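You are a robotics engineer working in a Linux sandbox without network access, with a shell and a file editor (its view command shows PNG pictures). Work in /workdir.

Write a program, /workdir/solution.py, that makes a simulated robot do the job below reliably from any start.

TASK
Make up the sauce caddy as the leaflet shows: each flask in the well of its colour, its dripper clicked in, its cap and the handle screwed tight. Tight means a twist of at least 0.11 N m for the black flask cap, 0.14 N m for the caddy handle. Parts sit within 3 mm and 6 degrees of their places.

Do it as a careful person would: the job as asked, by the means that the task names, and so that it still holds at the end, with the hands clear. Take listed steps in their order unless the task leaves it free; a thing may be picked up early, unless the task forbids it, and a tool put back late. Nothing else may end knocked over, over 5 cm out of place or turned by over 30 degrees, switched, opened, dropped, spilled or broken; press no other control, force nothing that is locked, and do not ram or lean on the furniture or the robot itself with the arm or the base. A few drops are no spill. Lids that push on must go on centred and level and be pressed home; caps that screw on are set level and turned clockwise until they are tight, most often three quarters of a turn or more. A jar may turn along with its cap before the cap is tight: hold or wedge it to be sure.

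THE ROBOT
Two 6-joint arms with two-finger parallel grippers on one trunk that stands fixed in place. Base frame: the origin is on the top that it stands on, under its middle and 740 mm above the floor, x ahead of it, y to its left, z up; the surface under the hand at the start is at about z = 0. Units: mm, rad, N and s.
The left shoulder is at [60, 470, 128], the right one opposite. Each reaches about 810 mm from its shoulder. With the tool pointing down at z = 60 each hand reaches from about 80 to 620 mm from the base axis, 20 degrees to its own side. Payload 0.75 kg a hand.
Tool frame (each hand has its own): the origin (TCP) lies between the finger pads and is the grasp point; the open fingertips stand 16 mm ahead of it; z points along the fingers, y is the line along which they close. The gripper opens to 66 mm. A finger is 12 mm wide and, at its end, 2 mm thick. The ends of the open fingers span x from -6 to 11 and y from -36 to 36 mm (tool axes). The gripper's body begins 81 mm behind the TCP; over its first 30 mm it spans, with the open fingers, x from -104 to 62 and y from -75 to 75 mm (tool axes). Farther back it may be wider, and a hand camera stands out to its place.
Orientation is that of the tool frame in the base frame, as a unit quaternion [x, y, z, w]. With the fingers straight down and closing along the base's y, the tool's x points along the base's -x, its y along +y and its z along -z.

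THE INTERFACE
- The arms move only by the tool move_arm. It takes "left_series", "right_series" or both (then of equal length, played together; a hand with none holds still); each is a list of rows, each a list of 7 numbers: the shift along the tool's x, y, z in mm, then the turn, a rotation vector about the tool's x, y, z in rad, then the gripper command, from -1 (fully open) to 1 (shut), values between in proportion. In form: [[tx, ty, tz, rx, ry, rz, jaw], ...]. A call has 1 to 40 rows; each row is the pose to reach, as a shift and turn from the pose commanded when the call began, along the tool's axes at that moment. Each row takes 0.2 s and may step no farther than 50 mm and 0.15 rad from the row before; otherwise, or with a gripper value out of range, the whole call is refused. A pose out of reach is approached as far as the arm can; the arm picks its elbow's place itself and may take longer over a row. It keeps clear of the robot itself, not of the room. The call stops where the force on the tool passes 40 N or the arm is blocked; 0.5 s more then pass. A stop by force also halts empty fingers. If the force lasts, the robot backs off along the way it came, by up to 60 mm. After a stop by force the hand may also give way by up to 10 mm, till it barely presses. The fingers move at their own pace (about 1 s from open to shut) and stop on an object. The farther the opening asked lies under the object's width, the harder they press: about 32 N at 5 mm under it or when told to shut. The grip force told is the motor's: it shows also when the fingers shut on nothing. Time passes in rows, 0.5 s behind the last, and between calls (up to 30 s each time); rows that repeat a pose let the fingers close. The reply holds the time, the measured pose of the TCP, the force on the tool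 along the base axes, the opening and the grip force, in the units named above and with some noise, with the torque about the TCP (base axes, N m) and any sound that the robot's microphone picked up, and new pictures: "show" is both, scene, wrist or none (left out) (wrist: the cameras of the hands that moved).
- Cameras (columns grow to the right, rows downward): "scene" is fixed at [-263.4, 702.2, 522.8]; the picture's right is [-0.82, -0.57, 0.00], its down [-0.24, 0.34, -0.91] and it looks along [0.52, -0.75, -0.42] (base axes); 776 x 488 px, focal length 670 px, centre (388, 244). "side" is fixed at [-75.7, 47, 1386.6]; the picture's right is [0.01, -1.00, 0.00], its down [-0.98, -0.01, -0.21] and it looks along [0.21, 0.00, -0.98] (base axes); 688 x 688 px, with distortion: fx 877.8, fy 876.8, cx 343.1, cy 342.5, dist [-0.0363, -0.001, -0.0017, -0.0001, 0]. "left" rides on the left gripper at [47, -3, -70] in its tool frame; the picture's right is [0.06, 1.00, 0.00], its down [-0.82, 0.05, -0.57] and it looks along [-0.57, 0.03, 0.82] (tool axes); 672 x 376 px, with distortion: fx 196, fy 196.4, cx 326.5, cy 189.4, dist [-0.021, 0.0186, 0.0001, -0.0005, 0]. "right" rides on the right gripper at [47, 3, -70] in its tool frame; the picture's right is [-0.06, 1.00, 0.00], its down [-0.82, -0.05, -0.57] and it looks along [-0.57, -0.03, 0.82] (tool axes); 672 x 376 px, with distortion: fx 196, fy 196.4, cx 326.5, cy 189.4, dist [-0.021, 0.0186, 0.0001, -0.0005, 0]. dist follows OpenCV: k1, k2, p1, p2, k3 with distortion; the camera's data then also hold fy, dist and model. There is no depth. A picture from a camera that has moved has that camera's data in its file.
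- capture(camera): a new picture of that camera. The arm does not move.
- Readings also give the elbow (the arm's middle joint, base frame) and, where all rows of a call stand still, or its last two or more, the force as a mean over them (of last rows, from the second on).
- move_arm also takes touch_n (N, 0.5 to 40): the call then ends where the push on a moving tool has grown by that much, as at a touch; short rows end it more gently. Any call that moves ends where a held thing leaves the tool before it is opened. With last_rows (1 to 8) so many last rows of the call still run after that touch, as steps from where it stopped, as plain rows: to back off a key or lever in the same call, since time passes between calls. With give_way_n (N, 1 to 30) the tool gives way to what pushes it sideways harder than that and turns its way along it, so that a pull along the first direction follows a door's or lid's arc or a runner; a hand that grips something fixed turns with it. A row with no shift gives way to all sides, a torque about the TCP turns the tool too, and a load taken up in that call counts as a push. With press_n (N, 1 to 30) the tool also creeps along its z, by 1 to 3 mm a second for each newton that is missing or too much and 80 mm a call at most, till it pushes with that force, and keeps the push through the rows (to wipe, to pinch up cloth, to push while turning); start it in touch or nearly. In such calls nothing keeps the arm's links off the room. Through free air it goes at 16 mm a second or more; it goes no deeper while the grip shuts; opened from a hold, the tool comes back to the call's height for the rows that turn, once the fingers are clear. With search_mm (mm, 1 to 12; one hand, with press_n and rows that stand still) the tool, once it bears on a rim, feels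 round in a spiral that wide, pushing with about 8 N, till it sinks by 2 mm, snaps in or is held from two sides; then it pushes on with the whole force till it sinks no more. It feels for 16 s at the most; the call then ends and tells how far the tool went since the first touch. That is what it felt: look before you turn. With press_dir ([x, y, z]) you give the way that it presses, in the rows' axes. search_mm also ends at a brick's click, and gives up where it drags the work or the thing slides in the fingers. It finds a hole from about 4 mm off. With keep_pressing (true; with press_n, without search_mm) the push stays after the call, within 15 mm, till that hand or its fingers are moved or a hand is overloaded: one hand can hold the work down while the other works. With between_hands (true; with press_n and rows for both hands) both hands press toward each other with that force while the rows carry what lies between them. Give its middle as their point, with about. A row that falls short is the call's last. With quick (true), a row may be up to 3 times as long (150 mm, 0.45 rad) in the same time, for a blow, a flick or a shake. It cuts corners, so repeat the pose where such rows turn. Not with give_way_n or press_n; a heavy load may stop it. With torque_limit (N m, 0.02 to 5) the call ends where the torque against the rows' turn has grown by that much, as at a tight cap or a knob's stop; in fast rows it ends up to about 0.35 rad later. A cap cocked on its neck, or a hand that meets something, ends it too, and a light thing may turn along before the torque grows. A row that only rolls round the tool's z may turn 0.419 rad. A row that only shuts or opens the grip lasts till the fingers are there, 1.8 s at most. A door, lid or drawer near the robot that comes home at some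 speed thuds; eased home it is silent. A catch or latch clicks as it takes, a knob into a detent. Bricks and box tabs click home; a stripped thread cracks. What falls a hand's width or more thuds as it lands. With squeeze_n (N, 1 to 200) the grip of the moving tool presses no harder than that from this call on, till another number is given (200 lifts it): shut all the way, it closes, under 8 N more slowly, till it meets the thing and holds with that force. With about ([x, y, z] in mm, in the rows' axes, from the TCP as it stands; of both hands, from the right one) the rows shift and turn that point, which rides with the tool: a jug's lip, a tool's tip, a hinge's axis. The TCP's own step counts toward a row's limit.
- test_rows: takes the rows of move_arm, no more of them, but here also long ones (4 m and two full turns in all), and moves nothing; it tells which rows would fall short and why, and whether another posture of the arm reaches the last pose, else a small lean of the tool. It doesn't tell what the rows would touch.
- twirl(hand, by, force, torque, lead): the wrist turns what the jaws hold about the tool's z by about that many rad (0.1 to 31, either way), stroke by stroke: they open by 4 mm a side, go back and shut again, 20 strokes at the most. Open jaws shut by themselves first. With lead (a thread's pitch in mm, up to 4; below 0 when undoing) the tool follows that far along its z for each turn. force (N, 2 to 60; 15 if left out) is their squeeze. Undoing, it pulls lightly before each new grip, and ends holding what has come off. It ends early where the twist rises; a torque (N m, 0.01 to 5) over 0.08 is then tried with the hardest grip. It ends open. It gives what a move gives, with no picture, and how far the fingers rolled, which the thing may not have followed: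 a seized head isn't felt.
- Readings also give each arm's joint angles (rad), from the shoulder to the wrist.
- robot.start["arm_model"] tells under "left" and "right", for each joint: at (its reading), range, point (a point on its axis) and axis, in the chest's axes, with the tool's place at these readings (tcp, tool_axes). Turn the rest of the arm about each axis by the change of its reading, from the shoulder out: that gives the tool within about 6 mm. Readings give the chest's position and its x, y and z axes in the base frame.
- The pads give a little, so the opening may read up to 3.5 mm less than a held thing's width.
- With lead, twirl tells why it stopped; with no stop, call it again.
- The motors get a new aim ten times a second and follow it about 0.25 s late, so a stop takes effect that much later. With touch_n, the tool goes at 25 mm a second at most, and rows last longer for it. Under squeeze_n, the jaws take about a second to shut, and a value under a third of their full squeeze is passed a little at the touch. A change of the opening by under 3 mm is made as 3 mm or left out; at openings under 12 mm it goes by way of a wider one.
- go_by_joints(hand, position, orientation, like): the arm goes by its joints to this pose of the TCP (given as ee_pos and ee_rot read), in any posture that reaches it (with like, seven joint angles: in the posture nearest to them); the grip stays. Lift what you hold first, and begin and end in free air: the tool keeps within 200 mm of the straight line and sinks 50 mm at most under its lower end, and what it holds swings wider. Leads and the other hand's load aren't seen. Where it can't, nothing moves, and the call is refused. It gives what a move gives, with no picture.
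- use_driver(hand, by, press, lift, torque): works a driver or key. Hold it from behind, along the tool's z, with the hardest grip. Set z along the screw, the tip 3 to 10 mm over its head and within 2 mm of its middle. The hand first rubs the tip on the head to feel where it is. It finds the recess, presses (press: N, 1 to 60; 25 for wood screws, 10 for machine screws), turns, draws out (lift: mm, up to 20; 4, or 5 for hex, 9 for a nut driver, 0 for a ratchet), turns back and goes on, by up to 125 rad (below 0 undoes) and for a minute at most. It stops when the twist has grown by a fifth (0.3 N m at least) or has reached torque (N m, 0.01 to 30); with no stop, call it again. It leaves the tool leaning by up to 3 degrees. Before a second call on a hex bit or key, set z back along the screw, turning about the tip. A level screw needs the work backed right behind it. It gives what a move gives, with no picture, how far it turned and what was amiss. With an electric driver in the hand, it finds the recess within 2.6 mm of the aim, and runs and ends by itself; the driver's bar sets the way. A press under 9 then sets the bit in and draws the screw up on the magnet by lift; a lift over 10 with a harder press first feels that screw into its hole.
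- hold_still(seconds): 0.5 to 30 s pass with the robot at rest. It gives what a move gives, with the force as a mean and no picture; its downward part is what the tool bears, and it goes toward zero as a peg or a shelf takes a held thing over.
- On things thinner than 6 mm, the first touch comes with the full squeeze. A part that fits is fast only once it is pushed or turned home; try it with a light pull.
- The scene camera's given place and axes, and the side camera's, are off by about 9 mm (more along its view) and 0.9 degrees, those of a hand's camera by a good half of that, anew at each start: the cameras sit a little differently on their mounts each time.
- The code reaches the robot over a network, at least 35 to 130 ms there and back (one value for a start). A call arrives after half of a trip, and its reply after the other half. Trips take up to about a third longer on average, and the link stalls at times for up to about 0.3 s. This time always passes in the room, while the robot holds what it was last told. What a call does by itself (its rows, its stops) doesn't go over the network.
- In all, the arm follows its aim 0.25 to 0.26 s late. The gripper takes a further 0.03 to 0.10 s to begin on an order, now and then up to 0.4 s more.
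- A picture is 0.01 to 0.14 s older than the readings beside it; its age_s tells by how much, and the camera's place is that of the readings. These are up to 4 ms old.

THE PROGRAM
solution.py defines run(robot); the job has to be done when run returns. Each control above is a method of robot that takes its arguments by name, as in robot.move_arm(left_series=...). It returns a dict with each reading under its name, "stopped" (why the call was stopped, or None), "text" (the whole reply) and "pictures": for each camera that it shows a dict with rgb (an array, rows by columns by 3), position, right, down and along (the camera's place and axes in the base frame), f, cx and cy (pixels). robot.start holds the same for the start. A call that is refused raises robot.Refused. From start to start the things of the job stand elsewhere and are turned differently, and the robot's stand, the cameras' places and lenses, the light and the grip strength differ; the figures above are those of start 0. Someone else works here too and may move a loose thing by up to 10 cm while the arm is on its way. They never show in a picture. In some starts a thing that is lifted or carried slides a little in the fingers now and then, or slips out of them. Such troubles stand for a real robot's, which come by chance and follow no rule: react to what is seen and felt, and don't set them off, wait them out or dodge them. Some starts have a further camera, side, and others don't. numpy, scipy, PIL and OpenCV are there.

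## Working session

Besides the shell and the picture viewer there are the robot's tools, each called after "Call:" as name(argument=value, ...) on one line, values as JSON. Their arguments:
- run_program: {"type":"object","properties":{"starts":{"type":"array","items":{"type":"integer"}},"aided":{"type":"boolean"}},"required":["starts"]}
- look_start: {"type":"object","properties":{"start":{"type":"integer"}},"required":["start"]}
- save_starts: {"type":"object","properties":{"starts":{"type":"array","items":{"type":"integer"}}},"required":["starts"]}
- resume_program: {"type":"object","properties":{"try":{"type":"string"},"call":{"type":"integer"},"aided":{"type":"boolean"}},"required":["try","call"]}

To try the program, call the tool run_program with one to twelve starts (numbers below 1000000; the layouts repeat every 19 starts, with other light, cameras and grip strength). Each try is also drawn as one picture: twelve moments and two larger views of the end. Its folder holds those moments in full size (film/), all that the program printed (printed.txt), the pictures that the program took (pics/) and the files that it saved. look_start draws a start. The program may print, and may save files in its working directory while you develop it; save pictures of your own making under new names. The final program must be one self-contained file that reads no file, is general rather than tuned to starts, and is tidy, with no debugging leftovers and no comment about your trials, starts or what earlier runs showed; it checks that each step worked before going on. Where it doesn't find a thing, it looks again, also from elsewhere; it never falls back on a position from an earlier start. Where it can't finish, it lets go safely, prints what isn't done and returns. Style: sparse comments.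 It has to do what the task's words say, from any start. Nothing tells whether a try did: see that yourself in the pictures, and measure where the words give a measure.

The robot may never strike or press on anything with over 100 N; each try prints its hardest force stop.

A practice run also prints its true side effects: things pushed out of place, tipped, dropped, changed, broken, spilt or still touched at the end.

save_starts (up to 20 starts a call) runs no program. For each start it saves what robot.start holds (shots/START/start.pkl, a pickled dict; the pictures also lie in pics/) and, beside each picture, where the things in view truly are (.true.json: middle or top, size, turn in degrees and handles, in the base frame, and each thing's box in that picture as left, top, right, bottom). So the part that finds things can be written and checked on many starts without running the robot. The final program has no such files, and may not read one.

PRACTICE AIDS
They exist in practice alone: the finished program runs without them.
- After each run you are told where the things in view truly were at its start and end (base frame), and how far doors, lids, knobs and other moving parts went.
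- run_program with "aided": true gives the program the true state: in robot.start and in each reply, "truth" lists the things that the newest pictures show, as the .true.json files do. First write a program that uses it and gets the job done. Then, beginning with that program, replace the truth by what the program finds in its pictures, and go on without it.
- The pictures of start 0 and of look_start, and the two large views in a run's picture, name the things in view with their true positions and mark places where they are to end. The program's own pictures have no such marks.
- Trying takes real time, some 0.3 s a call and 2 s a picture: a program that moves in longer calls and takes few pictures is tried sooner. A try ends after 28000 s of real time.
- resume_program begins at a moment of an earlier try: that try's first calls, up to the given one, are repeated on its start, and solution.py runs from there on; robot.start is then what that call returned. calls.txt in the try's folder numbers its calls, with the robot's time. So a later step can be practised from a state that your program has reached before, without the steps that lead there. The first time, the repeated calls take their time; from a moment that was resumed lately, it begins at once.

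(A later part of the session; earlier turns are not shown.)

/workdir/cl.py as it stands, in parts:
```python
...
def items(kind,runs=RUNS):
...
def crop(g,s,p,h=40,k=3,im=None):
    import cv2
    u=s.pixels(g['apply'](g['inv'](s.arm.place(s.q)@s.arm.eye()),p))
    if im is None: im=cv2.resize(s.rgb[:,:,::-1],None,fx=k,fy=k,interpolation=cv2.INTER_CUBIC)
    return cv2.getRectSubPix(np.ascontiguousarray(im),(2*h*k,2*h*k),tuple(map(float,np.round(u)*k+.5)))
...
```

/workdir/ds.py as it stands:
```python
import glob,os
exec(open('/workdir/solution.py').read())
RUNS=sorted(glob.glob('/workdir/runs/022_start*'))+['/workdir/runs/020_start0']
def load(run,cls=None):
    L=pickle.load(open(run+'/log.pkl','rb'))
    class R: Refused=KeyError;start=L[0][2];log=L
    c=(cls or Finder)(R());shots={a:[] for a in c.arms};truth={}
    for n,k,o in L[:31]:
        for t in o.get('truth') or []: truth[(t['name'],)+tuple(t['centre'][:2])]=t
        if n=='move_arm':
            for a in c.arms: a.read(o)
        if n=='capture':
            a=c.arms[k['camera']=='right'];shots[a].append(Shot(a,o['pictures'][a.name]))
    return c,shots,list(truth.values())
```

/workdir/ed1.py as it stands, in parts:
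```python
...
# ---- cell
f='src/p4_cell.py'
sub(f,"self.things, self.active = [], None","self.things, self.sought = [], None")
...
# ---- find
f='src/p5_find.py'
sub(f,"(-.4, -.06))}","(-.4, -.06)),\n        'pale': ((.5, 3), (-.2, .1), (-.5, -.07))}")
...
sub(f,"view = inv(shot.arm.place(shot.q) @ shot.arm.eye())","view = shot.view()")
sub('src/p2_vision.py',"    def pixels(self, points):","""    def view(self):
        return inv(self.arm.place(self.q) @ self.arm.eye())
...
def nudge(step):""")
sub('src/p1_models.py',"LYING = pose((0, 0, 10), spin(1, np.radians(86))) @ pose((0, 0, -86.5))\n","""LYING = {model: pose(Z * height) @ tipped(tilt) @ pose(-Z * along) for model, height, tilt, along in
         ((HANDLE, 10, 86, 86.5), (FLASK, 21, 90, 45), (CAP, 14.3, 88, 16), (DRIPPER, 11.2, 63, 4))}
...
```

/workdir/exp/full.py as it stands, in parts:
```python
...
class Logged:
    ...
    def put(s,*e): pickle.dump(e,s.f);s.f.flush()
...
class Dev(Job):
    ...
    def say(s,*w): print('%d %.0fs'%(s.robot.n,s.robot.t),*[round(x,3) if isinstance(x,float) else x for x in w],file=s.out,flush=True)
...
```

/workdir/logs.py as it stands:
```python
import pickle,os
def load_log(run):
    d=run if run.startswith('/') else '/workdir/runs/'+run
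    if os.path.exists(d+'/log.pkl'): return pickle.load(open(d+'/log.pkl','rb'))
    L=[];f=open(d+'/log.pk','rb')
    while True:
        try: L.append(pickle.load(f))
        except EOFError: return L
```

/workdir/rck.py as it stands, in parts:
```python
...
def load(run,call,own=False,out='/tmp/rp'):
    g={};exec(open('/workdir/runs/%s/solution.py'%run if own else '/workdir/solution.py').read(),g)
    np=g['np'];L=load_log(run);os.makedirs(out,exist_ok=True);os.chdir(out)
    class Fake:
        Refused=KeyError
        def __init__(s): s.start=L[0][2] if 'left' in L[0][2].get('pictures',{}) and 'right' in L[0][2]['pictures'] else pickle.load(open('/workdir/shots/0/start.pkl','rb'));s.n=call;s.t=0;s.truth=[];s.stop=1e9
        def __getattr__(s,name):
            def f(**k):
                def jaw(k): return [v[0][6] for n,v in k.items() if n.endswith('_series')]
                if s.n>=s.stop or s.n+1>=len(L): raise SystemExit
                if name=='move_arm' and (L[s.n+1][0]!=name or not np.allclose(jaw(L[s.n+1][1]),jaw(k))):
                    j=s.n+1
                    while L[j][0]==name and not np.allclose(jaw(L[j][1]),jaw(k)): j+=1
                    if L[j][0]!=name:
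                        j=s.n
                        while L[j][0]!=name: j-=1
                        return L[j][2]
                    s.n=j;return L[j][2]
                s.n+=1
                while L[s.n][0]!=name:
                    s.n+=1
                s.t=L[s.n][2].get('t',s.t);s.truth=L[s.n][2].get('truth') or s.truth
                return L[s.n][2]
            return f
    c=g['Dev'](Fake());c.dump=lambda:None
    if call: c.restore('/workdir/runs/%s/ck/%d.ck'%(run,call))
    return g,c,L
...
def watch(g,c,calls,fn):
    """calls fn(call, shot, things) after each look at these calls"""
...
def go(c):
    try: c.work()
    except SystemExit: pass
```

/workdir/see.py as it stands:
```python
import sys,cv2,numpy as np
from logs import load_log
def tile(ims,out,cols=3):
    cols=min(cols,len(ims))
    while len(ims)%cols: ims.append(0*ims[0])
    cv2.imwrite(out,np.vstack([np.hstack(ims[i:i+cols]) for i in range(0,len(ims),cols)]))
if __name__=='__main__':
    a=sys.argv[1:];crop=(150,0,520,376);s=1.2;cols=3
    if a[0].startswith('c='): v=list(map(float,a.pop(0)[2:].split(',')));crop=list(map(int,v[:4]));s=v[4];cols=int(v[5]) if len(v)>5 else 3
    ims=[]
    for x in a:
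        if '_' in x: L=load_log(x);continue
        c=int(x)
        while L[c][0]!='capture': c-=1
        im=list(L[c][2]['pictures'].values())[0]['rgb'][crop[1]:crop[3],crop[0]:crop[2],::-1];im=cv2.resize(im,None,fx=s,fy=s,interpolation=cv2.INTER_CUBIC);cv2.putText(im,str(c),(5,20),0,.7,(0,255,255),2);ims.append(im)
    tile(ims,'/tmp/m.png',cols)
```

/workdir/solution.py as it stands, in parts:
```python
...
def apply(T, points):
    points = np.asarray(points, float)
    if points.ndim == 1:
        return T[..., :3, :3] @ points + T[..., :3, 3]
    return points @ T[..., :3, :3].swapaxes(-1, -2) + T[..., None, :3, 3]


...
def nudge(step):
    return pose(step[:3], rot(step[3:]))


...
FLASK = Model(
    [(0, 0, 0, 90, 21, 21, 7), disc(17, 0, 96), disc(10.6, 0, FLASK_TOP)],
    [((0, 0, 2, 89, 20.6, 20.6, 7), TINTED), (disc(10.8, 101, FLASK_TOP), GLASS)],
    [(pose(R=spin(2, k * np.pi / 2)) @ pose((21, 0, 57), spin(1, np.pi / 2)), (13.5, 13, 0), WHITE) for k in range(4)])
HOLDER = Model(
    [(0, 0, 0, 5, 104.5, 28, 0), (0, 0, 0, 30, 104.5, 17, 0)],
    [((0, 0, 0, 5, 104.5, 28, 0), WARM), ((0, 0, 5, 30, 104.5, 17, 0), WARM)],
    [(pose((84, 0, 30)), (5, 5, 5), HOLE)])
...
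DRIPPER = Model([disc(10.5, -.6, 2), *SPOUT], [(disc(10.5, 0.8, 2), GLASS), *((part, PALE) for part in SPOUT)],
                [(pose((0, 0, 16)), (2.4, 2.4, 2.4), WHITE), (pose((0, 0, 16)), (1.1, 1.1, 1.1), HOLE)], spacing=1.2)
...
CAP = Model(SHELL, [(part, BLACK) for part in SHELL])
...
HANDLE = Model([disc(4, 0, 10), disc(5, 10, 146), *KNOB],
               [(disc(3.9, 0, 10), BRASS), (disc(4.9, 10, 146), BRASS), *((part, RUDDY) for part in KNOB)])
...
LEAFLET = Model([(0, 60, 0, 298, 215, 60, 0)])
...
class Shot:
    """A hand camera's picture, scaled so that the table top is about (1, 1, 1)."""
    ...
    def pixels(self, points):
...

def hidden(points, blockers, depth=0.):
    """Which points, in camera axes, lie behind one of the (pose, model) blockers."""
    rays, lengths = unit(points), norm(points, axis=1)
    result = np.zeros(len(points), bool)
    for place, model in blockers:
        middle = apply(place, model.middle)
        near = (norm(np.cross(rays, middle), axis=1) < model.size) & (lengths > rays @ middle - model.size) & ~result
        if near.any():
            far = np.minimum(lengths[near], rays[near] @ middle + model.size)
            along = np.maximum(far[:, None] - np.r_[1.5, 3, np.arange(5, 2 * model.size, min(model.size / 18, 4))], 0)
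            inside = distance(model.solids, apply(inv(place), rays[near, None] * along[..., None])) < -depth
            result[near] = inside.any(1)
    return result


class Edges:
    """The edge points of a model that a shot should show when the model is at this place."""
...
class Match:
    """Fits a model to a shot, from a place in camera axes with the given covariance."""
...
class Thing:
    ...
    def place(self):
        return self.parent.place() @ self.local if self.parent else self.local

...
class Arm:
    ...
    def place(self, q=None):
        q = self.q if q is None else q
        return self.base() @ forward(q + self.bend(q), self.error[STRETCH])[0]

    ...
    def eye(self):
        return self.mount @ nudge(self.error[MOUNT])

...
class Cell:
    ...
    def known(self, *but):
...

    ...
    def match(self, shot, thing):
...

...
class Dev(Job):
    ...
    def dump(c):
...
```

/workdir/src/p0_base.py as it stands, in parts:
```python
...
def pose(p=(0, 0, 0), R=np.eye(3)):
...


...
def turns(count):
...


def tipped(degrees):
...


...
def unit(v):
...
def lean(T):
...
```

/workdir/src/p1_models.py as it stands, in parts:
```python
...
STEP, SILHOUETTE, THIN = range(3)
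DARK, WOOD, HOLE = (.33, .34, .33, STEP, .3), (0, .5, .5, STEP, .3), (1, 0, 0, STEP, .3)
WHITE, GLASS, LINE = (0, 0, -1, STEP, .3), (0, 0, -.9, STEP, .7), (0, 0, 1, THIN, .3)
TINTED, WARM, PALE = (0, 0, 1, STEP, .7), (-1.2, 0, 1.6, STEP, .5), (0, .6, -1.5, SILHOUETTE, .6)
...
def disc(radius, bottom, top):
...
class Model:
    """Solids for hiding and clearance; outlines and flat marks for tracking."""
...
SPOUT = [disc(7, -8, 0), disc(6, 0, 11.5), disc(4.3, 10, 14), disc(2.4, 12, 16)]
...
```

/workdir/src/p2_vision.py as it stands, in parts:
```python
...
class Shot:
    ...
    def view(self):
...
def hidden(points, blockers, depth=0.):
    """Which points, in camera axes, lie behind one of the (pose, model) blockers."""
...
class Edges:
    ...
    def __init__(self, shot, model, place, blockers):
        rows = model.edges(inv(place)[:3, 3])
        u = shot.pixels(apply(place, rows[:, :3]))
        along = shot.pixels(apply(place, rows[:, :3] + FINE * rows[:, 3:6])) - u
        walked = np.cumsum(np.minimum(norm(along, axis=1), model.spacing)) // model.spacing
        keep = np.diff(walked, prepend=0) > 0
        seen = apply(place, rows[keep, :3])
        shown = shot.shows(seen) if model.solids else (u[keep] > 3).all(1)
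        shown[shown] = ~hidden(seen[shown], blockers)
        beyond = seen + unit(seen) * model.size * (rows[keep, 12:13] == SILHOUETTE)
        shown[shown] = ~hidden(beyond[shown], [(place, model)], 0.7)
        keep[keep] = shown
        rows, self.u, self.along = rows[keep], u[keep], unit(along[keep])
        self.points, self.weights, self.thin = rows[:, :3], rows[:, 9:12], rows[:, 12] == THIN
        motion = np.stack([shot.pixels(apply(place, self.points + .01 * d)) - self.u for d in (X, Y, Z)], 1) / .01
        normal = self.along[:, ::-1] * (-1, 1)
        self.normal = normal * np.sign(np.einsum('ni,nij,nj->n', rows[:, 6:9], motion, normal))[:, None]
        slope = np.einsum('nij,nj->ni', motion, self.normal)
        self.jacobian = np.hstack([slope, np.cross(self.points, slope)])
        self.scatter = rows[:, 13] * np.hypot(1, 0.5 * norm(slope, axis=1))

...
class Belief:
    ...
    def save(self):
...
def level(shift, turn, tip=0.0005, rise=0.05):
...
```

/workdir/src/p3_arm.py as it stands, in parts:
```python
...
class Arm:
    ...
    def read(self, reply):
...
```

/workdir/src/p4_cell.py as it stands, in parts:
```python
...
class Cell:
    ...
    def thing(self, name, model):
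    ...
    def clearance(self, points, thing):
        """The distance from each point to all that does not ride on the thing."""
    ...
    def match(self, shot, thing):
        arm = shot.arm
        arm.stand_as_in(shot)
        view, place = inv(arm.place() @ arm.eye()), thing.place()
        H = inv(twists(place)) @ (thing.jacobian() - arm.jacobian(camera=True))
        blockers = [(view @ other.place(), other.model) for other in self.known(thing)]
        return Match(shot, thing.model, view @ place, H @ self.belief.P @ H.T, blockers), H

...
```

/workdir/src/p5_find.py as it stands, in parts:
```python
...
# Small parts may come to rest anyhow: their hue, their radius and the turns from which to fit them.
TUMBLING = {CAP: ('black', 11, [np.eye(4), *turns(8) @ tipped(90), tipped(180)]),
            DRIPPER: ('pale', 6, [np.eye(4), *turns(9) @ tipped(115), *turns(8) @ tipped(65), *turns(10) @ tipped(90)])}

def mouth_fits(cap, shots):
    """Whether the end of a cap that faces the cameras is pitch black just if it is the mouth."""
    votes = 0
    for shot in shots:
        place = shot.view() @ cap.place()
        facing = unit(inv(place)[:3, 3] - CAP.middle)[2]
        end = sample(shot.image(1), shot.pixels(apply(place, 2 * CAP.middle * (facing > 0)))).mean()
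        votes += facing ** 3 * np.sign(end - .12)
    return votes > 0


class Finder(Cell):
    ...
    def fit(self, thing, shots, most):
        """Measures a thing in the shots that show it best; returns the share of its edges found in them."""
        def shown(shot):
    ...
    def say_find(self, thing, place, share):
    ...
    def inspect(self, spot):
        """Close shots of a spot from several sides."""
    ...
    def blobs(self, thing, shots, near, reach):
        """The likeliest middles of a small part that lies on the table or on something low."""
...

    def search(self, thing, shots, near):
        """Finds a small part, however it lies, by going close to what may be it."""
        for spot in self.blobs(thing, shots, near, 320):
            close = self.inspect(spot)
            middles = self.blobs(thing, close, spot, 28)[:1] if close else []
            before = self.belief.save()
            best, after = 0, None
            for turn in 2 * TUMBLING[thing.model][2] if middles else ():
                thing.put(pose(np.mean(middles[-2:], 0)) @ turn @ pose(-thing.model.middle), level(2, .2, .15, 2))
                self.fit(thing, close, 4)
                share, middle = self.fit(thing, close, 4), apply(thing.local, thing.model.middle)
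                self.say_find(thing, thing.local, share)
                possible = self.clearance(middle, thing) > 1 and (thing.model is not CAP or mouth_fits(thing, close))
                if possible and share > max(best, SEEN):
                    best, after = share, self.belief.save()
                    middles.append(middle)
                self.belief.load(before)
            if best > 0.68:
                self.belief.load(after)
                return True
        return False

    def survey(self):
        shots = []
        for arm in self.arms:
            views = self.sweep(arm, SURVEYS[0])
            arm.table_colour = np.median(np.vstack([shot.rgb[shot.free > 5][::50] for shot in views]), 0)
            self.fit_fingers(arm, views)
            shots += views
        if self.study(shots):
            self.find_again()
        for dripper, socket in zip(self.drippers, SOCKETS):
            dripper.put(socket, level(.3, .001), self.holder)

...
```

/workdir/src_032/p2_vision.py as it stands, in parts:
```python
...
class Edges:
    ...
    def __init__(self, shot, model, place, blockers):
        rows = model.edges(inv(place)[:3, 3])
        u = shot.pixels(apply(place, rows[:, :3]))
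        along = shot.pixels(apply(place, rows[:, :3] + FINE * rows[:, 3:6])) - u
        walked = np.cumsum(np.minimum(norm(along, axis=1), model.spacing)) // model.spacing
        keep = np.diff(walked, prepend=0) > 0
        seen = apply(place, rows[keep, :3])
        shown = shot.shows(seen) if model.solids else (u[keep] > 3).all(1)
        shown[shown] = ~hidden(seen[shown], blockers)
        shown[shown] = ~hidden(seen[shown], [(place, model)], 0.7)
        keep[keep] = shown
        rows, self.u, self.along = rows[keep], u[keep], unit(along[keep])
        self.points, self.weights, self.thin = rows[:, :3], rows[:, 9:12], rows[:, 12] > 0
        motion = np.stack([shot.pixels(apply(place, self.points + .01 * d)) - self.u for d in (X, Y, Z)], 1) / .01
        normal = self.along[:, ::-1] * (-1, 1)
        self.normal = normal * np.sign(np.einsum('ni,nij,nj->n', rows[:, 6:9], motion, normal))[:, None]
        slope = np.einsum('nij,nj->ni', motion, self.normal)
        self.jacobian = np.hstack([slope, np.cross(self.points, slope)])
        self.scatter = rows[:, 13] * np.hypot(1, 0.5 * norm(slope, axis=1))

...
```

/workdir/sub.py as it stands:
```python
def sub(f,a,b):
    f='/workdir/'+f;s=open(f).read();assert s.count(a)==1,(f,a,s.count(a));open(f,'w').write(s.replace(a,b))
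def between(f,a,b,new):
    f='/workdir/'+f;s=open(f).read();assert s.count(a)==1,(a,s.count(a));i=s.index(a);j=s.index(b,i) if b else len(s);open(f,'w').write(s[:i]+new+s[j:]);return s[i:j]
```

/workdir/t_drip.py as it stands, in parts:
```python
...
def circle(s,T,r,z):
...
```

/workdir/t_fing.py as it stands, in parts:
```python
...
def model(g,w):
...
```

```bash
cd /workdir && cat > t_cmp.py <<'E'
import sys,re,subprocess,numpy as np
from rck import *
for run in sys.argv[1:]:
    old=open('/workdir/runs/%s/say.txt'%run).read().split('\n');oks=[int(l.split()[0]) for l in old if ' OK ' in l]
    for a,b in list(zip(oks,oks[1:]))[4:12]:
        g,c,L=load(run,a);m=[l for l in old if ' mate ' in l and a<int(l.split()[0])<=b][0];c.robot.stop=int(m.split()[0])+1
        for arm in c.arms: arm.parked=True
        c.park=lambda arm:None
        try: go(c)
        except Exception as e: print('x',e)
        new=open('/tmp/rp/say.txt').read().split('\n');n=[l for l in new if ' mate ' in l]
        sh=lambda ls:[x for l in ls if l and a<int(l.split()[0])<=c.robot.stop for x in re.findall(r'look [\d.]+(?: SLACK [\d.]+)? (?:drippe|cap) n\d+ ([\d.]+)',l)]
        f=lambda l:re.search(r'mate (\w+) \d+ (\[.*?\])',l).groups()
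        print(run[-2:],*f(m),n and f(n[0])[1],' '.join(sh(old)[-3:]),'|',' '.join(sh(new)[-3:]))
E
export OMP_NUM_THREADS=1 OPENBLAS_NUM_THREADS=1; (python t_find.py 2>&1 | sed 's/.*\(han .*\)/\1/' > /tmp/f.txt & python t_cmp.py 031_start59 031_start64 031_start72 > /tmp/h.txt 2>&1; wait); cat /tmp/h.txt /tmp/f.txt
```

```text
59 dripper [-0.36 -0.28  4.7 ] [ 0.88 -2.07 -4.5 ] 0.87 0.83 0.90 | 0.65 0.60 0.70
59 dripper [-0.15  0.71  5.91] [] 0.67 0.73 0.73 | 0.58 0.59 0.58
187 no free way for the left arm
189 no free way for the left arm
197 no free way for the left arm
197 no free way for the right arm
197 no free way for the left arm
199 'right'
59 dripper [-0.24 -0.32  3.33] [] 0.85 0.88 0.96 | 0.71 0.77 0.88
59 dripper [ 0.04 -0.02  6.13] [0.56 0.06 2.82] 0.77 0.83 0.83 | 0.70 0.77 0.90
59 cap [-0.36  0.34  2.56] [] 0.98 0.76 0.83 | 0.98 0.73 0.82
59 cap [-0.17 -0.61  4.45] [] 1.00 0.86 0.90 | 0.97 0.83 0.88
528 no free way for the right arm
531 'left'
59 cap [0.31 0.23 6.5 ] [] 0.78 0.71 0.94 | 0.54 0.55 0.58
59 cap [1.08 0.04 7.31] [] 0.98 0.95 0.80 | 0.95 0.87 0.79
64 dripper [0.76 0.56 3.26] [0.63 0.27 3.34] 0.76 0.72 0.82 | 0.57 0.49 0.58
166 no free way for the left arm
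168 no free way for the left arm
179 the fingers did not close on the dripper
179 no free way for the left arm
189 no free way for the left arm
189 no free way for the right arm
189 no free way for the left arm
191 'right'
64 dripper [-0.43 -0.33  2.73] [] 0.85 0.87 0.97 | 0.50 0.87 0.22
64 dripper [-0.17  0.24  4.09] [-2.47 -2.79 -6.44] 0.65 0.61 0.48 | 0.47 0.50 0.50
64 dripper [0.28 0.5  5.88] [ 0.09  0.96 -7.41] 0.84 0.87 0.79 | 0.74 0.75 0.85
262 no free way for the left arm
264 no free way for the left arm
276 no free way for the left arm
278 'right'
64 cap [0.28 0.37 4.16] [] 0.58 0.81 1.00 | 0.90 0.53 0.88
64 cap [0.18 0.46 2.72] [] 0.99 0.94 0.90 | 0.96 0.92 0.89
470 no free way for the right arm
472 'left'
64 cap [-0.37  0.41  1.87] [] 0.92 0.89 0.88 | 0.92 0.82 0.81
64 cap [-0.51 -0.14  3.06] [-0.31 -0.24  2.38] 1.00 0.97 0.98 | 0.78 0.75 0.78
72 dripper [-0.47  0.09  3.75] [ 0.79 -0.75 -5.22] 0.87 0.87 0.89 | 0.75 0.69 0.72
72 dripper [-0.26  0.23  1.89] [-0.12  0.5   1.61] 0.76 0.76 0.80 | 0.57 0.58 0.67
178 no free way for the left arm
180 no free way for the left arm
192 no free way for the left arm
192 no free way for the right arm
192 no free way for the left arm
194 'right'
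72 dripper [-0.   -0.55  4.63] [] 0.84 0.89 0.82 | 0.79 0.92 0.94
216 no free way for the right arm
218 'left'
72 dripper [-0.58  0.12  4.97] [] 0.86 0.74 0.74 | 0.86 0.77 0.78
72 cap [-0.02  0.35  5.49] [] 1.00 1.00 1.00 | 0.98 0.98 0.98
72 cap [ 0.49 -0.27  1.7 ] [] 1.00 0.78 0.83 | 0.88 0.73 0.74
438 no free way for the right arm
440 'left'
72 cap [-0.26 -0.28  2.26] [] 1.00 0.99 1.00 | 0.95 0.95 0.93
72 cap [0.54 0.11 4.8 ] [ 0.67 -0.11  4.15] 0.96 0.99 0.98 | 0.79 0.79 0.79
han 3[0.82,1] caps [0.93, 0.94, 0.95, 0.94]
han 7[0.86,1] caps [0.95, 0.94, 0.85, 0.91]
han 4[0.87,1] caps [0.93, 0.94, 0.95, 0.9]
han 4[0.80,1] caps [0.93, 0.91, 0.94, 0.94]
han 6[0.84,1] caps [0.94, 0.94, 0.92, 0.91]
han 3[0.84,1] caps [0.93, 0.95, 0.93, 0.94]
han 5[0.84,1] caps [0.94, 0.94, 0.94, 0.8]
han 4[0.78,1] caps [0.92, 0.93, 0.94, 0.94]
han 7[0.86,1] caps [0.95, 0.95, 0.91, 0.8]
han 2[0.91,1] caps [0.94, 0.93, 0.94, 0.93]
han 3[0.89,1] caps [0.94, 0.93, 0.93, 0.93]
han 6[0.89,1] caps [0.94, 0.95, 0.94, 0.94]
Traceback (most recent call last):
  File "/workdir/t_find.py", line 20, in <module>
    c,shots,truth=load(run,F);c.tried={};t0=time.time()
                  ~~~~^^^^^^^
  File "<string>", line 5, in load
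FileNotFoundError: [Errno 2] No such file or directory: '/workdir/runs/020_start0/log.pkl'
```

```bash
cd /workdir && cat > t_cmp0.py <<'E'
"""collects (shot, place, cov, blockers, old match) for small parts from exact replays"""
import sys,re,numpy as np
from rck import *
D=[]
for run in sys.argv[2:]:
    old=open('/workdir/runs/%s/say.txt'%run).read().split('\n');oks=[int(l.split()[0]) for l in old if ' OK ' in l]
    g,c,L=load(run,oks[4],own=True);c.robot.stop=oks[12];names={g[k]:k for k in 'CADDY FLASK HOLDER DRIPPER CAP HANDLE LEAFLET'.split()};inv=g['inv']
    def fn(n,s,things):
        for t in things:
            if t.name in('dripper','cap'):
                a=s.arm;V=inv(a.place()@a.eye());m,H=c.match(s,t)
                D.append(dict(run=run,n=n,name=t.name,on=getattr(t.parent,'name','table'),shot={k:getattr(s,k) for k in 'rgb focal centre lens'.split()},free=np.minimum(s.free,20).astype(np.float16),col=a.table_colour,place=V@t.place(),blockers=[(V@o.place(),names[o.model]) for o in c.known(t)],share=m.share,count=m.count,tilt=180-np.degrees(g['lean'](inv(a.place())@t.place()))))
    watch(g,c,set(range(oks[4],oks[10])),fn);go(c)
pickle.dump(D,open('/tmp/small%s.pk'%sys.argv[1],'wb'))
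E
cat > t_cmp.py <<'E'
exec(open('/workdir/solution.py').read())
from see import tile
D=pickle.load(open('/tmp/smalla.pk','rb'))+pickle.load(open('/tmp/smallb.pk','rb'))
def mk(d):
    s=Shot.__new__(Shot);vars(s).update(d['shot'],free=d['free'].astype(np.float32),blurs={},arm=type('A',(),dict(table_colour=d['col'])));return s
def stats(name,model,show=False):
    R={};ims=[]
    for d in D:
        if d['name']!=name: continue
        s=mk(d);B=[(p,globals()[k]) for p,k in d['blockers']];m=Match(s,model,d['place'],np.diag([.6]*3+[.02]*3)**2,B)
        R.setdefault(d['on'].split()[-1].replace('right','hand').replace('left','hand')+('+' if d['tilt']>15 else ''),[]).append((d['share'],m.share,d['count'],m.count,norm(m.step[:2]),m.step[2]))
        if show and d['on'] in ('left','right'):
            k=4;im=cv2.resize(s.rgb[:,:,::-1],None,fx=k,fy=k,interpolation=cv2.INTER_CUBIC);E=Edges(s,model,d['place']@nudge(m.step),B);o,f,_=E.search(s,2)
            for u,ok in zip(E.u,f&(abs(o)<1.3)): cv2.circle(im,tuple(np.round(u*k+1.5).astype(int).tolist()),1,(0,255,0) if ok else (0,0,255),-1)
            ims.append((m.share-d['share'],cv2.getRectSubPix(im,(300,300),tuple(np.round(s.pixels(apply(d['place'],model.middle))*k)+.5))))
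    for k,v in sorted(R.items()): v=np.array(v);print(name,k,len(v),v.mean(0),'p5',np.percentile(v[:,:2],5,axis=0))
    if show: ims.sort(key=lambda x:x[0]);tile([i for _,i in ims[:90:6]],'/tmp/m.png',5)
if __name__=='__main__': stats('dripper',DRIPPER,True);stats('cap',CAP)
E
export OMP_NUM_THREADS=1 OPENBLAS_NUM_THREADS=1; (python t_cmp0.py a 031_start59 031_start64 031_start66 & python t_cmp0.py b 031_start72 031_start62 031_start70; wait) 2>&1 | tail; python t_cmp.py
```

```text
366 the cap was not where it had been
455 the cap does not go into its place
179 the fingers did not close on the dripper
519 the cap does not go into its place
dripper flask 13 [  0.83   0.84 107.38 128.23   0.05   0.06] p5 [0.78 0.8 ]
dripper flask+ 11 [  0.84   0.89 107.45 154.82   0.04   0.06] p5 [0.78 0.86]
dripper hand 67 [  0.76   0.69  82.94 125.54   0.51  -0.18] p5 [0.63 0.34]
dripper hand+ 56 [  0.81   0.66  76.64 135.52   0.52  -0.38] p5 [0.62 0.43]
dripper holder 26 [  0.88   0.89 116.46 145.15   0.12   0.  ] p5 [0.8  0.83]
dripper holder+ 24 [  0.87   0.89 106.67 161.     0.24  -0.06] p5 [0.8  0.82]
cap flask 56 [  0.9    0.8   95.12 127.25   0.18  -0.16] p5 [0.77 0.67]
cap flask+ 35 [  0.92   0.92 107.09 118.     0.28  -0.71] p5 [0.87 0.84]
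cap hand 29 [ 0.93  0.76 56.17 75.83  0.13 -0.27] p5 [0.8  0.68]
cap hand+ 98 [ 0.89  0.85 57.99 64.48  0.44 -0.8 ] p5 [0.72 0.64]
cap table 12 [  0.77   0.74  77.33 107.33   0.05  -0.11] p5 [0. 0.]
cap table+ 14 [  0.93   0.88  96.   108.07   0.17  -0.37] p5 [0.85 0.79]
```

View /tmp/m.png

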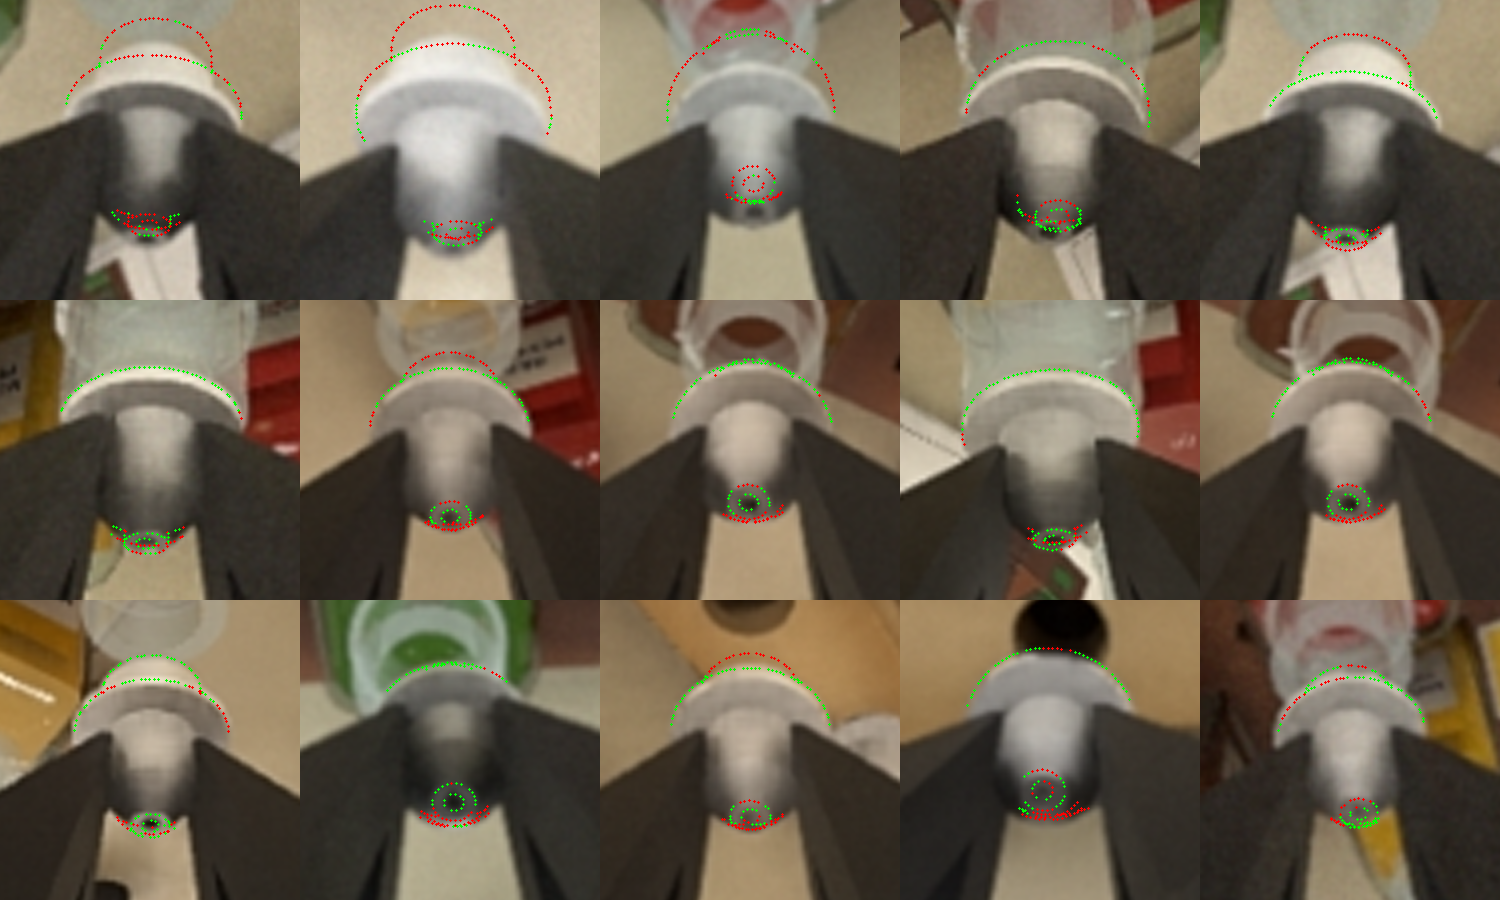

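```bash
cd /workdir && python t_cmp0.py x 031_start64 > /dev/null; a=$(head -1 /tmp/rp/say.txt | cut -d' ' -f1); awk -v a=$a '$1>a && $1<a+32' runs/031_start64/say.txt | cut -c1-150 > /tmp/o.txt; awk -v a=$a '$1>a && $1<a+32' /tmp/rp/say.txt | cut -c1-150 > /tmp/n.txt; diff /tmp/o.txt /tmp/n.txt | head -12; grep -h "look.\{5,16\} drippe" runs/031_start*/say.txt | awk '{print $4}' | sort | awk '{a[NR]=$1} END{print NR,a[1],a[int(NR*.02)],a[int(NR*.1)],a[int(NR/2)]}'; grep -c "SLACK [0-9.]* drippe" runs/031_start*/say.txt | tr '\n' ' '
```

```text
223 0.38 0.54 0.66 0.78
runs/031_start59/say.txt:0 runs/031_start60/say.txt:0 runs/031_start62/say.txt:1 runs/031_start64/say.txt:0 runs/031_start66/say.txt:0 runs/031_start67/say.txt:0 runs/031_start69/say.txt:0 runs/031_start70/say.txt:1 runs/031_start71/say.txt:1 runs/031_start72/say.txt:0 runs/031_start73/say.txt:1 runs/031_start74/say.txt:0 
```

```bash
cd /workdir && a=$(head -1 /tmp/rp/say.txt | cut -d' ' -f1); awk -v a=$a '$1>a' runs/031_start64/say.txt | grep -v '!!' | cut -c1-150 > /tmp/o.txt; awk -v a=$a '$1>a' /tmp/rp/say.txt | cut -c1-150 > /tmp/n.txt; diff /tmp/o.txt /tmp/n.txt | head -12; cat > tmp.py <<'E'
exec(open('t_cmp.py').read().split("if __name__")[0])
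for d in D:
    if d['name']=='dripper' and d['on'] in('left','right'):
        m=Match(mk(d),DRIPPER,d['place'],np.diag([.6]*3+[.02]*3)**2,[(p,globals()[k]) for p,k in d['blockers']])
        if m.share<.5: print(d['run'],d['n'],round(d['share'],2),round(m.share,2),round(d['tilt']))
E
python tmp.py
```

```text
273,509d272
< 458 849s screwed [ -0.14  -0.65 112.05] 0.227
< 458 849s OK screw_cap
< 458 849s fetch cap brown flask 3.893 ('right', np.float64(10.000000000000028))
< 462 860s       look 0.88 cap n81 0.88 su1 [0.5 0.7 0.3]
< 464 862s       look 0.89 cap n105 0.89 su1 [ 0.1 -0.1  0.5]
< 465 864s         miss right [0.61 0.54 0.26] 0.484
< 466 866s         miss right [ 0.18  0.36 -0.41] 0.369
< 468 868s       look 0.97 cap n65 0.97 su2 [-0.3 -0.1  0.5]
< 470 870s       look 0.98 cap n66 0.98 su1 [-0.2 -0.   0.3]
< 472 874s       look 0.76 caddy n321 0.74 su1 [-0.4 -0.7 -0. ] | yellow n111 0.80 su6 [ 0.3 -0.4 -0.2] | green  n40 0.75 su1 [-0.2 -0.   0. ] | drippe 
< 472 874s       look 0.92 cap n66 0.92 su4 [ 0.1 -0.3 -0.1]
031_start59 143 0.83 0.34 30
031_start64 144 0.72 0.43 30
031_start64 154 0.64 0.42 29
031_start64 158 0.84 0.48 29
031_start64 189 0.74 0.47 30
031_start64 216 0.49 0.43 20
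031_start64 218 0.62 0.45 20
031_start64 241 0.73 0.32 10
031_start66 137 0.7 0.46 30
031_start62 171 0.64 0.29 1
031_start70 151 0.75 0.48 10
031_start70 153 0.77 0.47 10
031_start70 176 0.66 0.19 0
031_start70 178 0.58 0.27 0
031_start70 187 0.66 0.38 1
```

```bash
cd /workdir && cat > tmp.py <<'E'
exec(open('t_cmp.py').read().split("if __name__")[0])
ims=[]
for run,a,b in (('59',130,144),('64',136,147),('64',230,246),('70',166,180)):
  row=[]
  for d in D:
    if d['name']=='dripper' and d['run'][-2:]==run and a<=d['n']<=b:
        s=mk(d);k=4;im=cv2.resize(s.rgb[:,:,::-1],None,fx=k,fy=k,interpolation=cv2.INTER_CUBIC);E=Edges(s,DRIPPER,d['place'],[(p,globals()[k]) for p,k in d['blockers']])
        for u in E.u: cv2.circle(im,tuple(np.round(u*k+1.5).astype(int).tolist()),1,(0,255,0),-1)
        im=cv2.getRectSubPix(im,(280,280),tuple(np.round(s.pixels(apply(d['place'],DRIPPER.middle))*k)+.5));cv2.putText(im,'%s %d %.2f'%(run,d['n'],d['share']),(3,15),0,.6,(255,0,0),2);row.append(im)
  ims+=(row[-5:]+[0*row[0]]*5)[:5]
tile(ims,'/tmp/m.png',5)
E
python tmp.py; awk '$1>=130 && $1<=150' runs/031_start59/say.txt | grep -v "look.* caddy" | cut -c1-130
```

```text
132 242s       look 0.85 holder n228 0.88 su0 [ 0.2 -0.  -0. ] | drippe n111 0.70 su1 [-0.7  0.  -0.2] | drippe n71 0.90 su1 [ 0.3
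134 244s       look 0.84 holder n258 0.79 su1 [0.1 0.3 0.1] | drippe n160 0.82 su0 [ 0.1  0.  -0. ] | drippe n38 0.95 su2 [ 0.3  0
135 246s         miss left [-0.49 -0.41 -0.99] 0.444
137 247s       look 0.99 drippe n70 0.99 su0 [0.1 0.2 0. ]
139 250s       look 0.93 drippe n69 0.93 su0 [0. 0. 0.]
141 254s       look 0.87 drippe n70 0.87 su0 [ 0.  -0.  -0.1]
143 255s       look 0.83 drippe n70 0.83 su0 [ 0. -0.  0.]
144 258s         miss left [ 0.32  0.29 -0.7 ] 0.404
145 260s mate dripper 0 [-0.36 -0.28  4.7 ] [-0.29 -0.58 -4.12] [-0.9 -0.1  3. ]
146 260s       look 0.90 drippe n70 0.90 su0 [ 0.   0.  -0.1]
146 260s sunk 4.043
```

View /tmp/m.png

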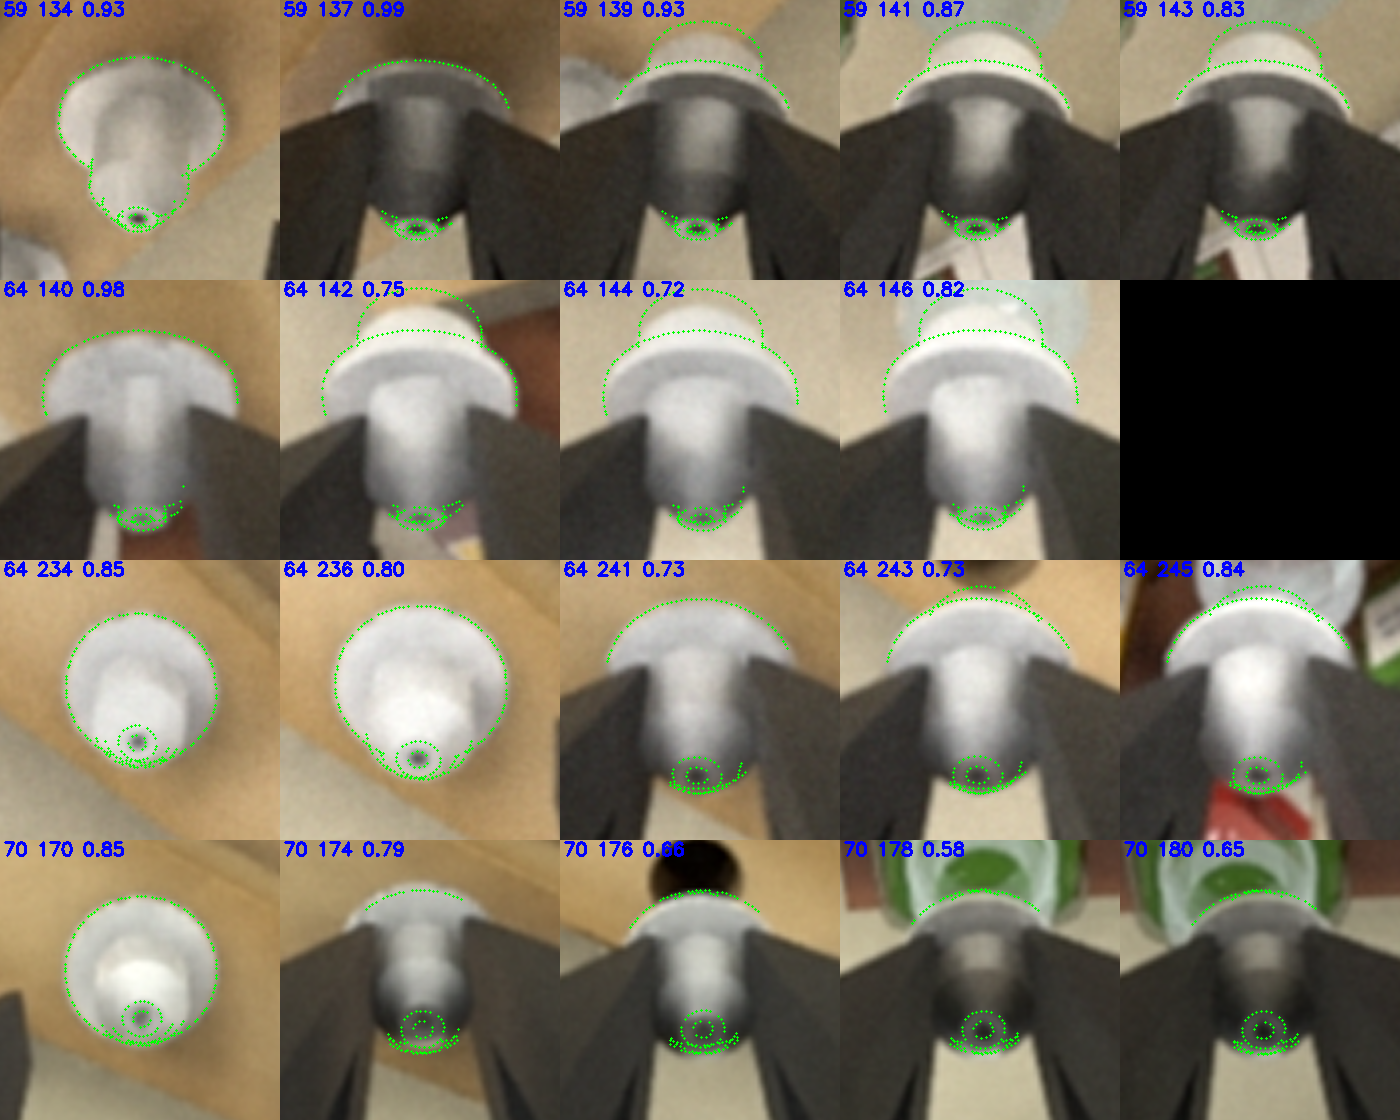

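```bash
cd /workdir && python - <<'E'
from sub import *
between('src/p1_models.py','SPOUT = ','SHELL = ','''SPOUT = [disc(6.7, -7.6, 0), disc(6, 0, 11.5), disc(4.3, 10, 14), disc(2.4, 12, 16)]
FLANGE = [(disc(10.5, 0.8, 2), GLASS)]
NOZZLE = [(pose((0, 0, 16)), (2.4, 2.4, 2.4), WHITE), (pose((0, 0, 16)), (1.1, 1.1, 1.1), HOLE)]
DRIPPER = Model([disc(10.5, 0, 2), *SPOUT], FLANGE, NOZZLE, spacing=1.2)
LOOSE_DRIPPER = Model(DRIPPER.solids, FLANGE + [(part, PALE) for part in SPOUT], NOZZLE, spacing=1.2)
''')
between('src/p2_vision.py',"        beyond = seen","        keep[keep] = shown",'''        shown[shown] = ~hidden(seen[shown], [(place, model)], 0.7)
        outer = shown & (rows[keep, 12] == SILHOUETTE)
        shown[outer] = ~hidden(seen[outer] + unit(seen[outer]) * model.size, [(place, model)], 0.1)
''')
sub('src/p4_cell.py',"        return Match(shot, thing.model,","        model = LOOSE_DRIPPER if thing.model is DRIPPER and not thing.parent else thing.model\n        return Match(shot, model,")
sub('t_cmp.py',"stats('dripper',DRIPPER,True);stats('cap',CAP)","stats('dripper',DRIPPER);stats('cap',CAP,True)")
E
python build.py exp/full.py; export OMP_NUM_THREADS=1 OPENBLAS_NUM_THREADS=1; (python t_search.py | cut -c1-130 | tail -24 | sed 's/\[[^(]*(array//' > /tmp/f.txt & python t_cmp.py; wait); cat /tmp/f.txt
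```

```text
dripper flask 13 [  0.83   0.83 107.38 106.85   0.06   0.02] p5 [0.78 0.78]
dripper flask+ 11 [  0.84   0.87 107.45 100.55   0.05   0.04] p5 [0.78 0.84]
dripper hand 67 [ 0.76  0.77 82.94 79.99  0.24 -0.  ] p5 [0.63 0.64]
dripper hand+ 56 [ 0.81  0.8  76.64 77.86  0.27 -0.29] p5 [0.62 0.5 ]
dripper holder 26 [  0.88   0.89 116.46 114.81   0.13  -0.01] p5 [0.8  0.85]
dripper holder+ 24 [  0.87   0.91 106.67 102.17   0.32  -0.1 ] p5 [0.8  0.84]
cap flask 56 [  0.9    0.94  95.12 102.96   0.2   -0.21] p5 [0.77 0.83]
cap flask+ 35 [  0.92   0.97 107.09 110.03   0.28  -0.71] p5 [0.87 0.93]
cap hand 29 [ 0.93  0.93 56.17 59.34  0.12 -0.28] p5 [0.8  0.81]
cap hand+ 98 [ 0.89  0.87 57.99 63.08  0.45 -0.84] p5 [0.72 0.63]
cap table 12 [ 0.77  0.82 77.33 89.17  0.08 -0.2 ] p5 [0. 0.]
cap table+ 14 [ 0.93  0.95 96.   98.64  0.19 -0.38] p5 [0.85 0.84]
black 0 ([-3.91, -1.38,  0.53]), 0) [91.49 93.52 93.52]
black 180 ([-3.02, -0.81,  0.3 ]), 179) [83.87 87.06 87.36]
black 88 ([-4.68, -1.27,  0.38]), 88) [84.22 90.36 90.59]
black 180 ([-3.51, -1.63,  1.17]), 179) [86.64 90.7  90.8 ]
black 126 [-7.74 -3.25 -2.43] False [47.37 71.09 71.09]
black 88 ([-6.63, -0.3 , -0.25]), 88) [86.74 91.27 91.49]
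black 0 ([-6.89, -0.96,  0.27]), 0) [92.07 94.95 94.97]
black 0 ([-6.58, -1.11,  0.45]), 0) [95.05 96.15 96.17]
black 0 ([-3.83, -2.61,  0.56]), 0) [91.53 94.82 95.19]
black 88 ([-4.75, -3.15, -0.21]), 87) [87.67 92.94 93.32]
black 0 ([-4.24, -3.45,  0.08]), 0) [85.99 91.73 92.02]
black 0 ([-4.24, -4.13,  0.69]), 0) [92.71 94.95 94.95]
white 115 ([-3.08, -1.36, -1.35]), 116) [85.68 85.98 86.  ]
white 115 ([-3.58, -0.51, -0.61]), 115) [78.15 78.41 78.68]
white 115 ([-3.49, -0.29, -0.65]), 115) [80.51 80.63 81.36]
white 0 ([-4.05, -1.21, -1.13]), 16) [88.03 88.78 89.22]
white 0 ([-6.41,  0.03, -2.11]), 16) [89.93 90.24 92.13]
white 0 ([-7.05, -0.1 , -1.84]), 16) [88.51 90.05 90.05]
white 115 ([-6.46,  1.02, -0.48]), 116) [76.07 79.01 79.05]
white 0 ([-7.  , -0.76, -1.81]), 15) [73.06 78.81 79.02]
white 0 ([-3.29, -2.27, -1.45]), 15) [90.83 91.33 91.41]
white 90 ([-3.39, -2.32, -0.93]), 88) [77.94 77.95 78.1 ]
white 115 ([-4.14, -3.22,  0.07]), 114) [77.68 78.32 78.79]
white 115 ([-3.  , -3.02, -0.64]), 116) [76.5  79.14 79.64]
```

```bash
cd /workdir && python - <<'E'
from sub import *
between('src/p5_find.py',"    def search(","    def survey(",'''    def converge(self, thing, place, shots):
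        """Fits a small part from a rough guess, changing no belief; returns its share of edges and its place."""
        before, share = self.belief.save(), 1
        for least in (0, .4, .55, .6):
            if share > least:
                thing.put(place, level(2, .2, .2, 2))
                share, place = self.fit(thing, shots, 4), thing.local
                self.belief.load(before)
        free = self.clearance(apply(place, thing.model.middle), thing) > 1
        self.say_find(thing, place, share)
        return share * free * (thing.model is not CAP or mouth_fits(place, shots)), place

    def search(self, thing, shots, near):
        """Finds a small part, however it lies, by going close to what may be it."""
        for spot in self.blobs(thing, shots, near, 320):
            close = self.inspect(spot)
            for middle in self.blobs(thing, close, spot, 28)[:2] if close else ():
                guesses = pose(middle) @ TUMBLING[thing.model][2] @ pose(-thing.model.middle)
                share, place = max((self.converge(thing, guess, close) for guess in guesses), key=lambda fit: fit[0])
                if share > 0.68:
                    thing.put(place, level(1.5, .05, .03, .7))
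                    return True
        return False

''')
sub('src/p5_find.py','def mouth_fits(cap, shots):','def mouth_fits(cap, shots):')
sub('src/p5_find.py','shot.view() @ cap.place()','shot.view() @ cap')
sub('src/p5_find.py','"""Whether the end of a cap that','"""Whether the end of a cap at this place that')
sub('src/p5_find.py','*turns(8) @ tipped(90), tipped(180)]','*turns(12) @ tipped(90), tipped(180)]')
E
python build.py exp/full.py; export OMP_NUM_THREADS=1 OPENBLAS_NUM_THREADS=1; time python t_search.py | cut -c1-130 | tail -24 | sed 's/\[[^(]*(array//'
```

```text
black 0 ([-3.65, -1.35,  0.71]), 0) [50.47 92.16 93.52]
black 180 ([-2.76, -0.52, -1.49]), 179) [50.18 83.02 87.19]
black 88 ([-4.52, -1.22,  0.62]), 88) [89.27 89.3  90.38]
black 180 ([-3.2 , -1.53,  0.96]), 179) [51.56 85.49 89.91]
black 126 [-7.74 -3.25 -2.43] False [36.14 39.74 80.67]
black 88 ([-6.4 , -0.38, -0.31]), 88) [86.14 91.85 92.03]
black 0 ([-6.51, -1.05,  0.21]), 0) [47.95 91.63 94.95]
black 0 ([-6.41, -1.12,  0.34]), 0) [40.72 92.95 96.14]
black 0 ([-3.53, -2.49,  0.51]), 0) [45.65 92.6  95.19]
black 88 ([-4.58, -3.16, -0.51]), 87) [88.93 93.27 93.67]
black 0 ([-4.16, -3.38,  0.04]), 0) [50.17 86.99 90.99]
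black 0 ([-3.44, -4.22,  0.6 ]), 0) [45.08 93.16 94.9 ]
white 115 ([-3.24, -1.18, -1.18]), 116) [86.02 86.09 86.13]
white 115 ([-3.8 , -1.05, -0.58]), 116) [54.74 54.97 78.7 ]
white 115 ([-3.48, -0.45, -0.73]), 115) [57.32 59.57 82.17]
white 0 ([-3.33, -1.15, -1.23]), 16) [88.73 93.29 93.67]
white 0 ([-6.22,  0.47, -2.1 ]), 18) [95.49 95.8  95.85]
white 0 ([-6.76,  0.37, -1.34]), 16) [95.83 95.85 95.85]
white 115 ([-6.54,  0.85, -0.77]), 115) [78.76 79.37 80.33]
white 0 ([-6.37, -0.47, -5.85]), 178) [93.72 94.61 94.78]
white 0 ([-3.5 , -2.01, -1.13]), 15) [95.76 95.78 95.9 ]
white 90 ([-3.35, -2.29, -0.82]), 87) [77.71 78.21 78.34]
white 115 ([-3.71, -2.68, -0.07]), 114) [77.12 78.51 78.6 ]
white 115 ([-3.56, -3.23, -0.76]), 116) [76.24 76.94 78.27]
real	3m55.504s
user	3m55.011s
sys	0m1.532s
```

```bash
cd /workdir && cat > tmp.py <<'E'
from cl import *
from see import tile
import cv2
np.set_printoptions(precision=2,suppress=True,linewidth=200)
ims=[]
for g,c,t,shots in items('white'):
    if t['tilt']: continue
    globals().update({k:g[k] for k in 'pose spin level lean apply turns Edges LOOSE_DRIPPER'.split()})
    for d in c.drippers+c.caps: d.parent=d.local=None
    th=c.drippers[0];c.fit(c.holder,shots,4);b=c.belief.save();P=pose(c.blobs(th,shots,np.array(t['centre']),28)[0]-(0,0,3));o=[]
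    for i in range(4):
        th.put(P,level(2,.2,.2,2));s=c.fit(th,shots,4);P=th.local;o.append('%.2f %.0f'%(s,np.degrees(lean(P))))
        if i<3: c.belief.load(b)
    print(o)
    for s in shots:
        k=6;im=cv2.resize(s.rgb[:,:,::-1],None,fx=k,fy=k,interpolation=cv2.INTER_CUBIC);E=Edges(s,LOOSE_DRIPPER,s.view()@P,[(s.view()@c.holder.place(),c.holder.model)])
        for u in E.u: cv2.circle(im,tuple(np.round(u*k+2.5).astype(int).tolist()),1,(0,255,0),-1)
        ims.append(crop(g,s,P[:3,3],21,k,im))
    c.belief.load(b)
tile(ims[:16],'/tmp/m.png',4)
E
python tmp.py
```

```text
['0.79 16', '0.79 18', '0.78 16', '0.79 16']
['0.84 6', '0.84 7', '0.89 1', '0.78 16']
['0.80 16', '0.80 17', '0.80 17', '0.81 17']
['0.78 16', '0.79 16', '0.79 16', '0.79 17']
['0.82 15', '0.81 16', '0.79 16', '0.80 16']
```

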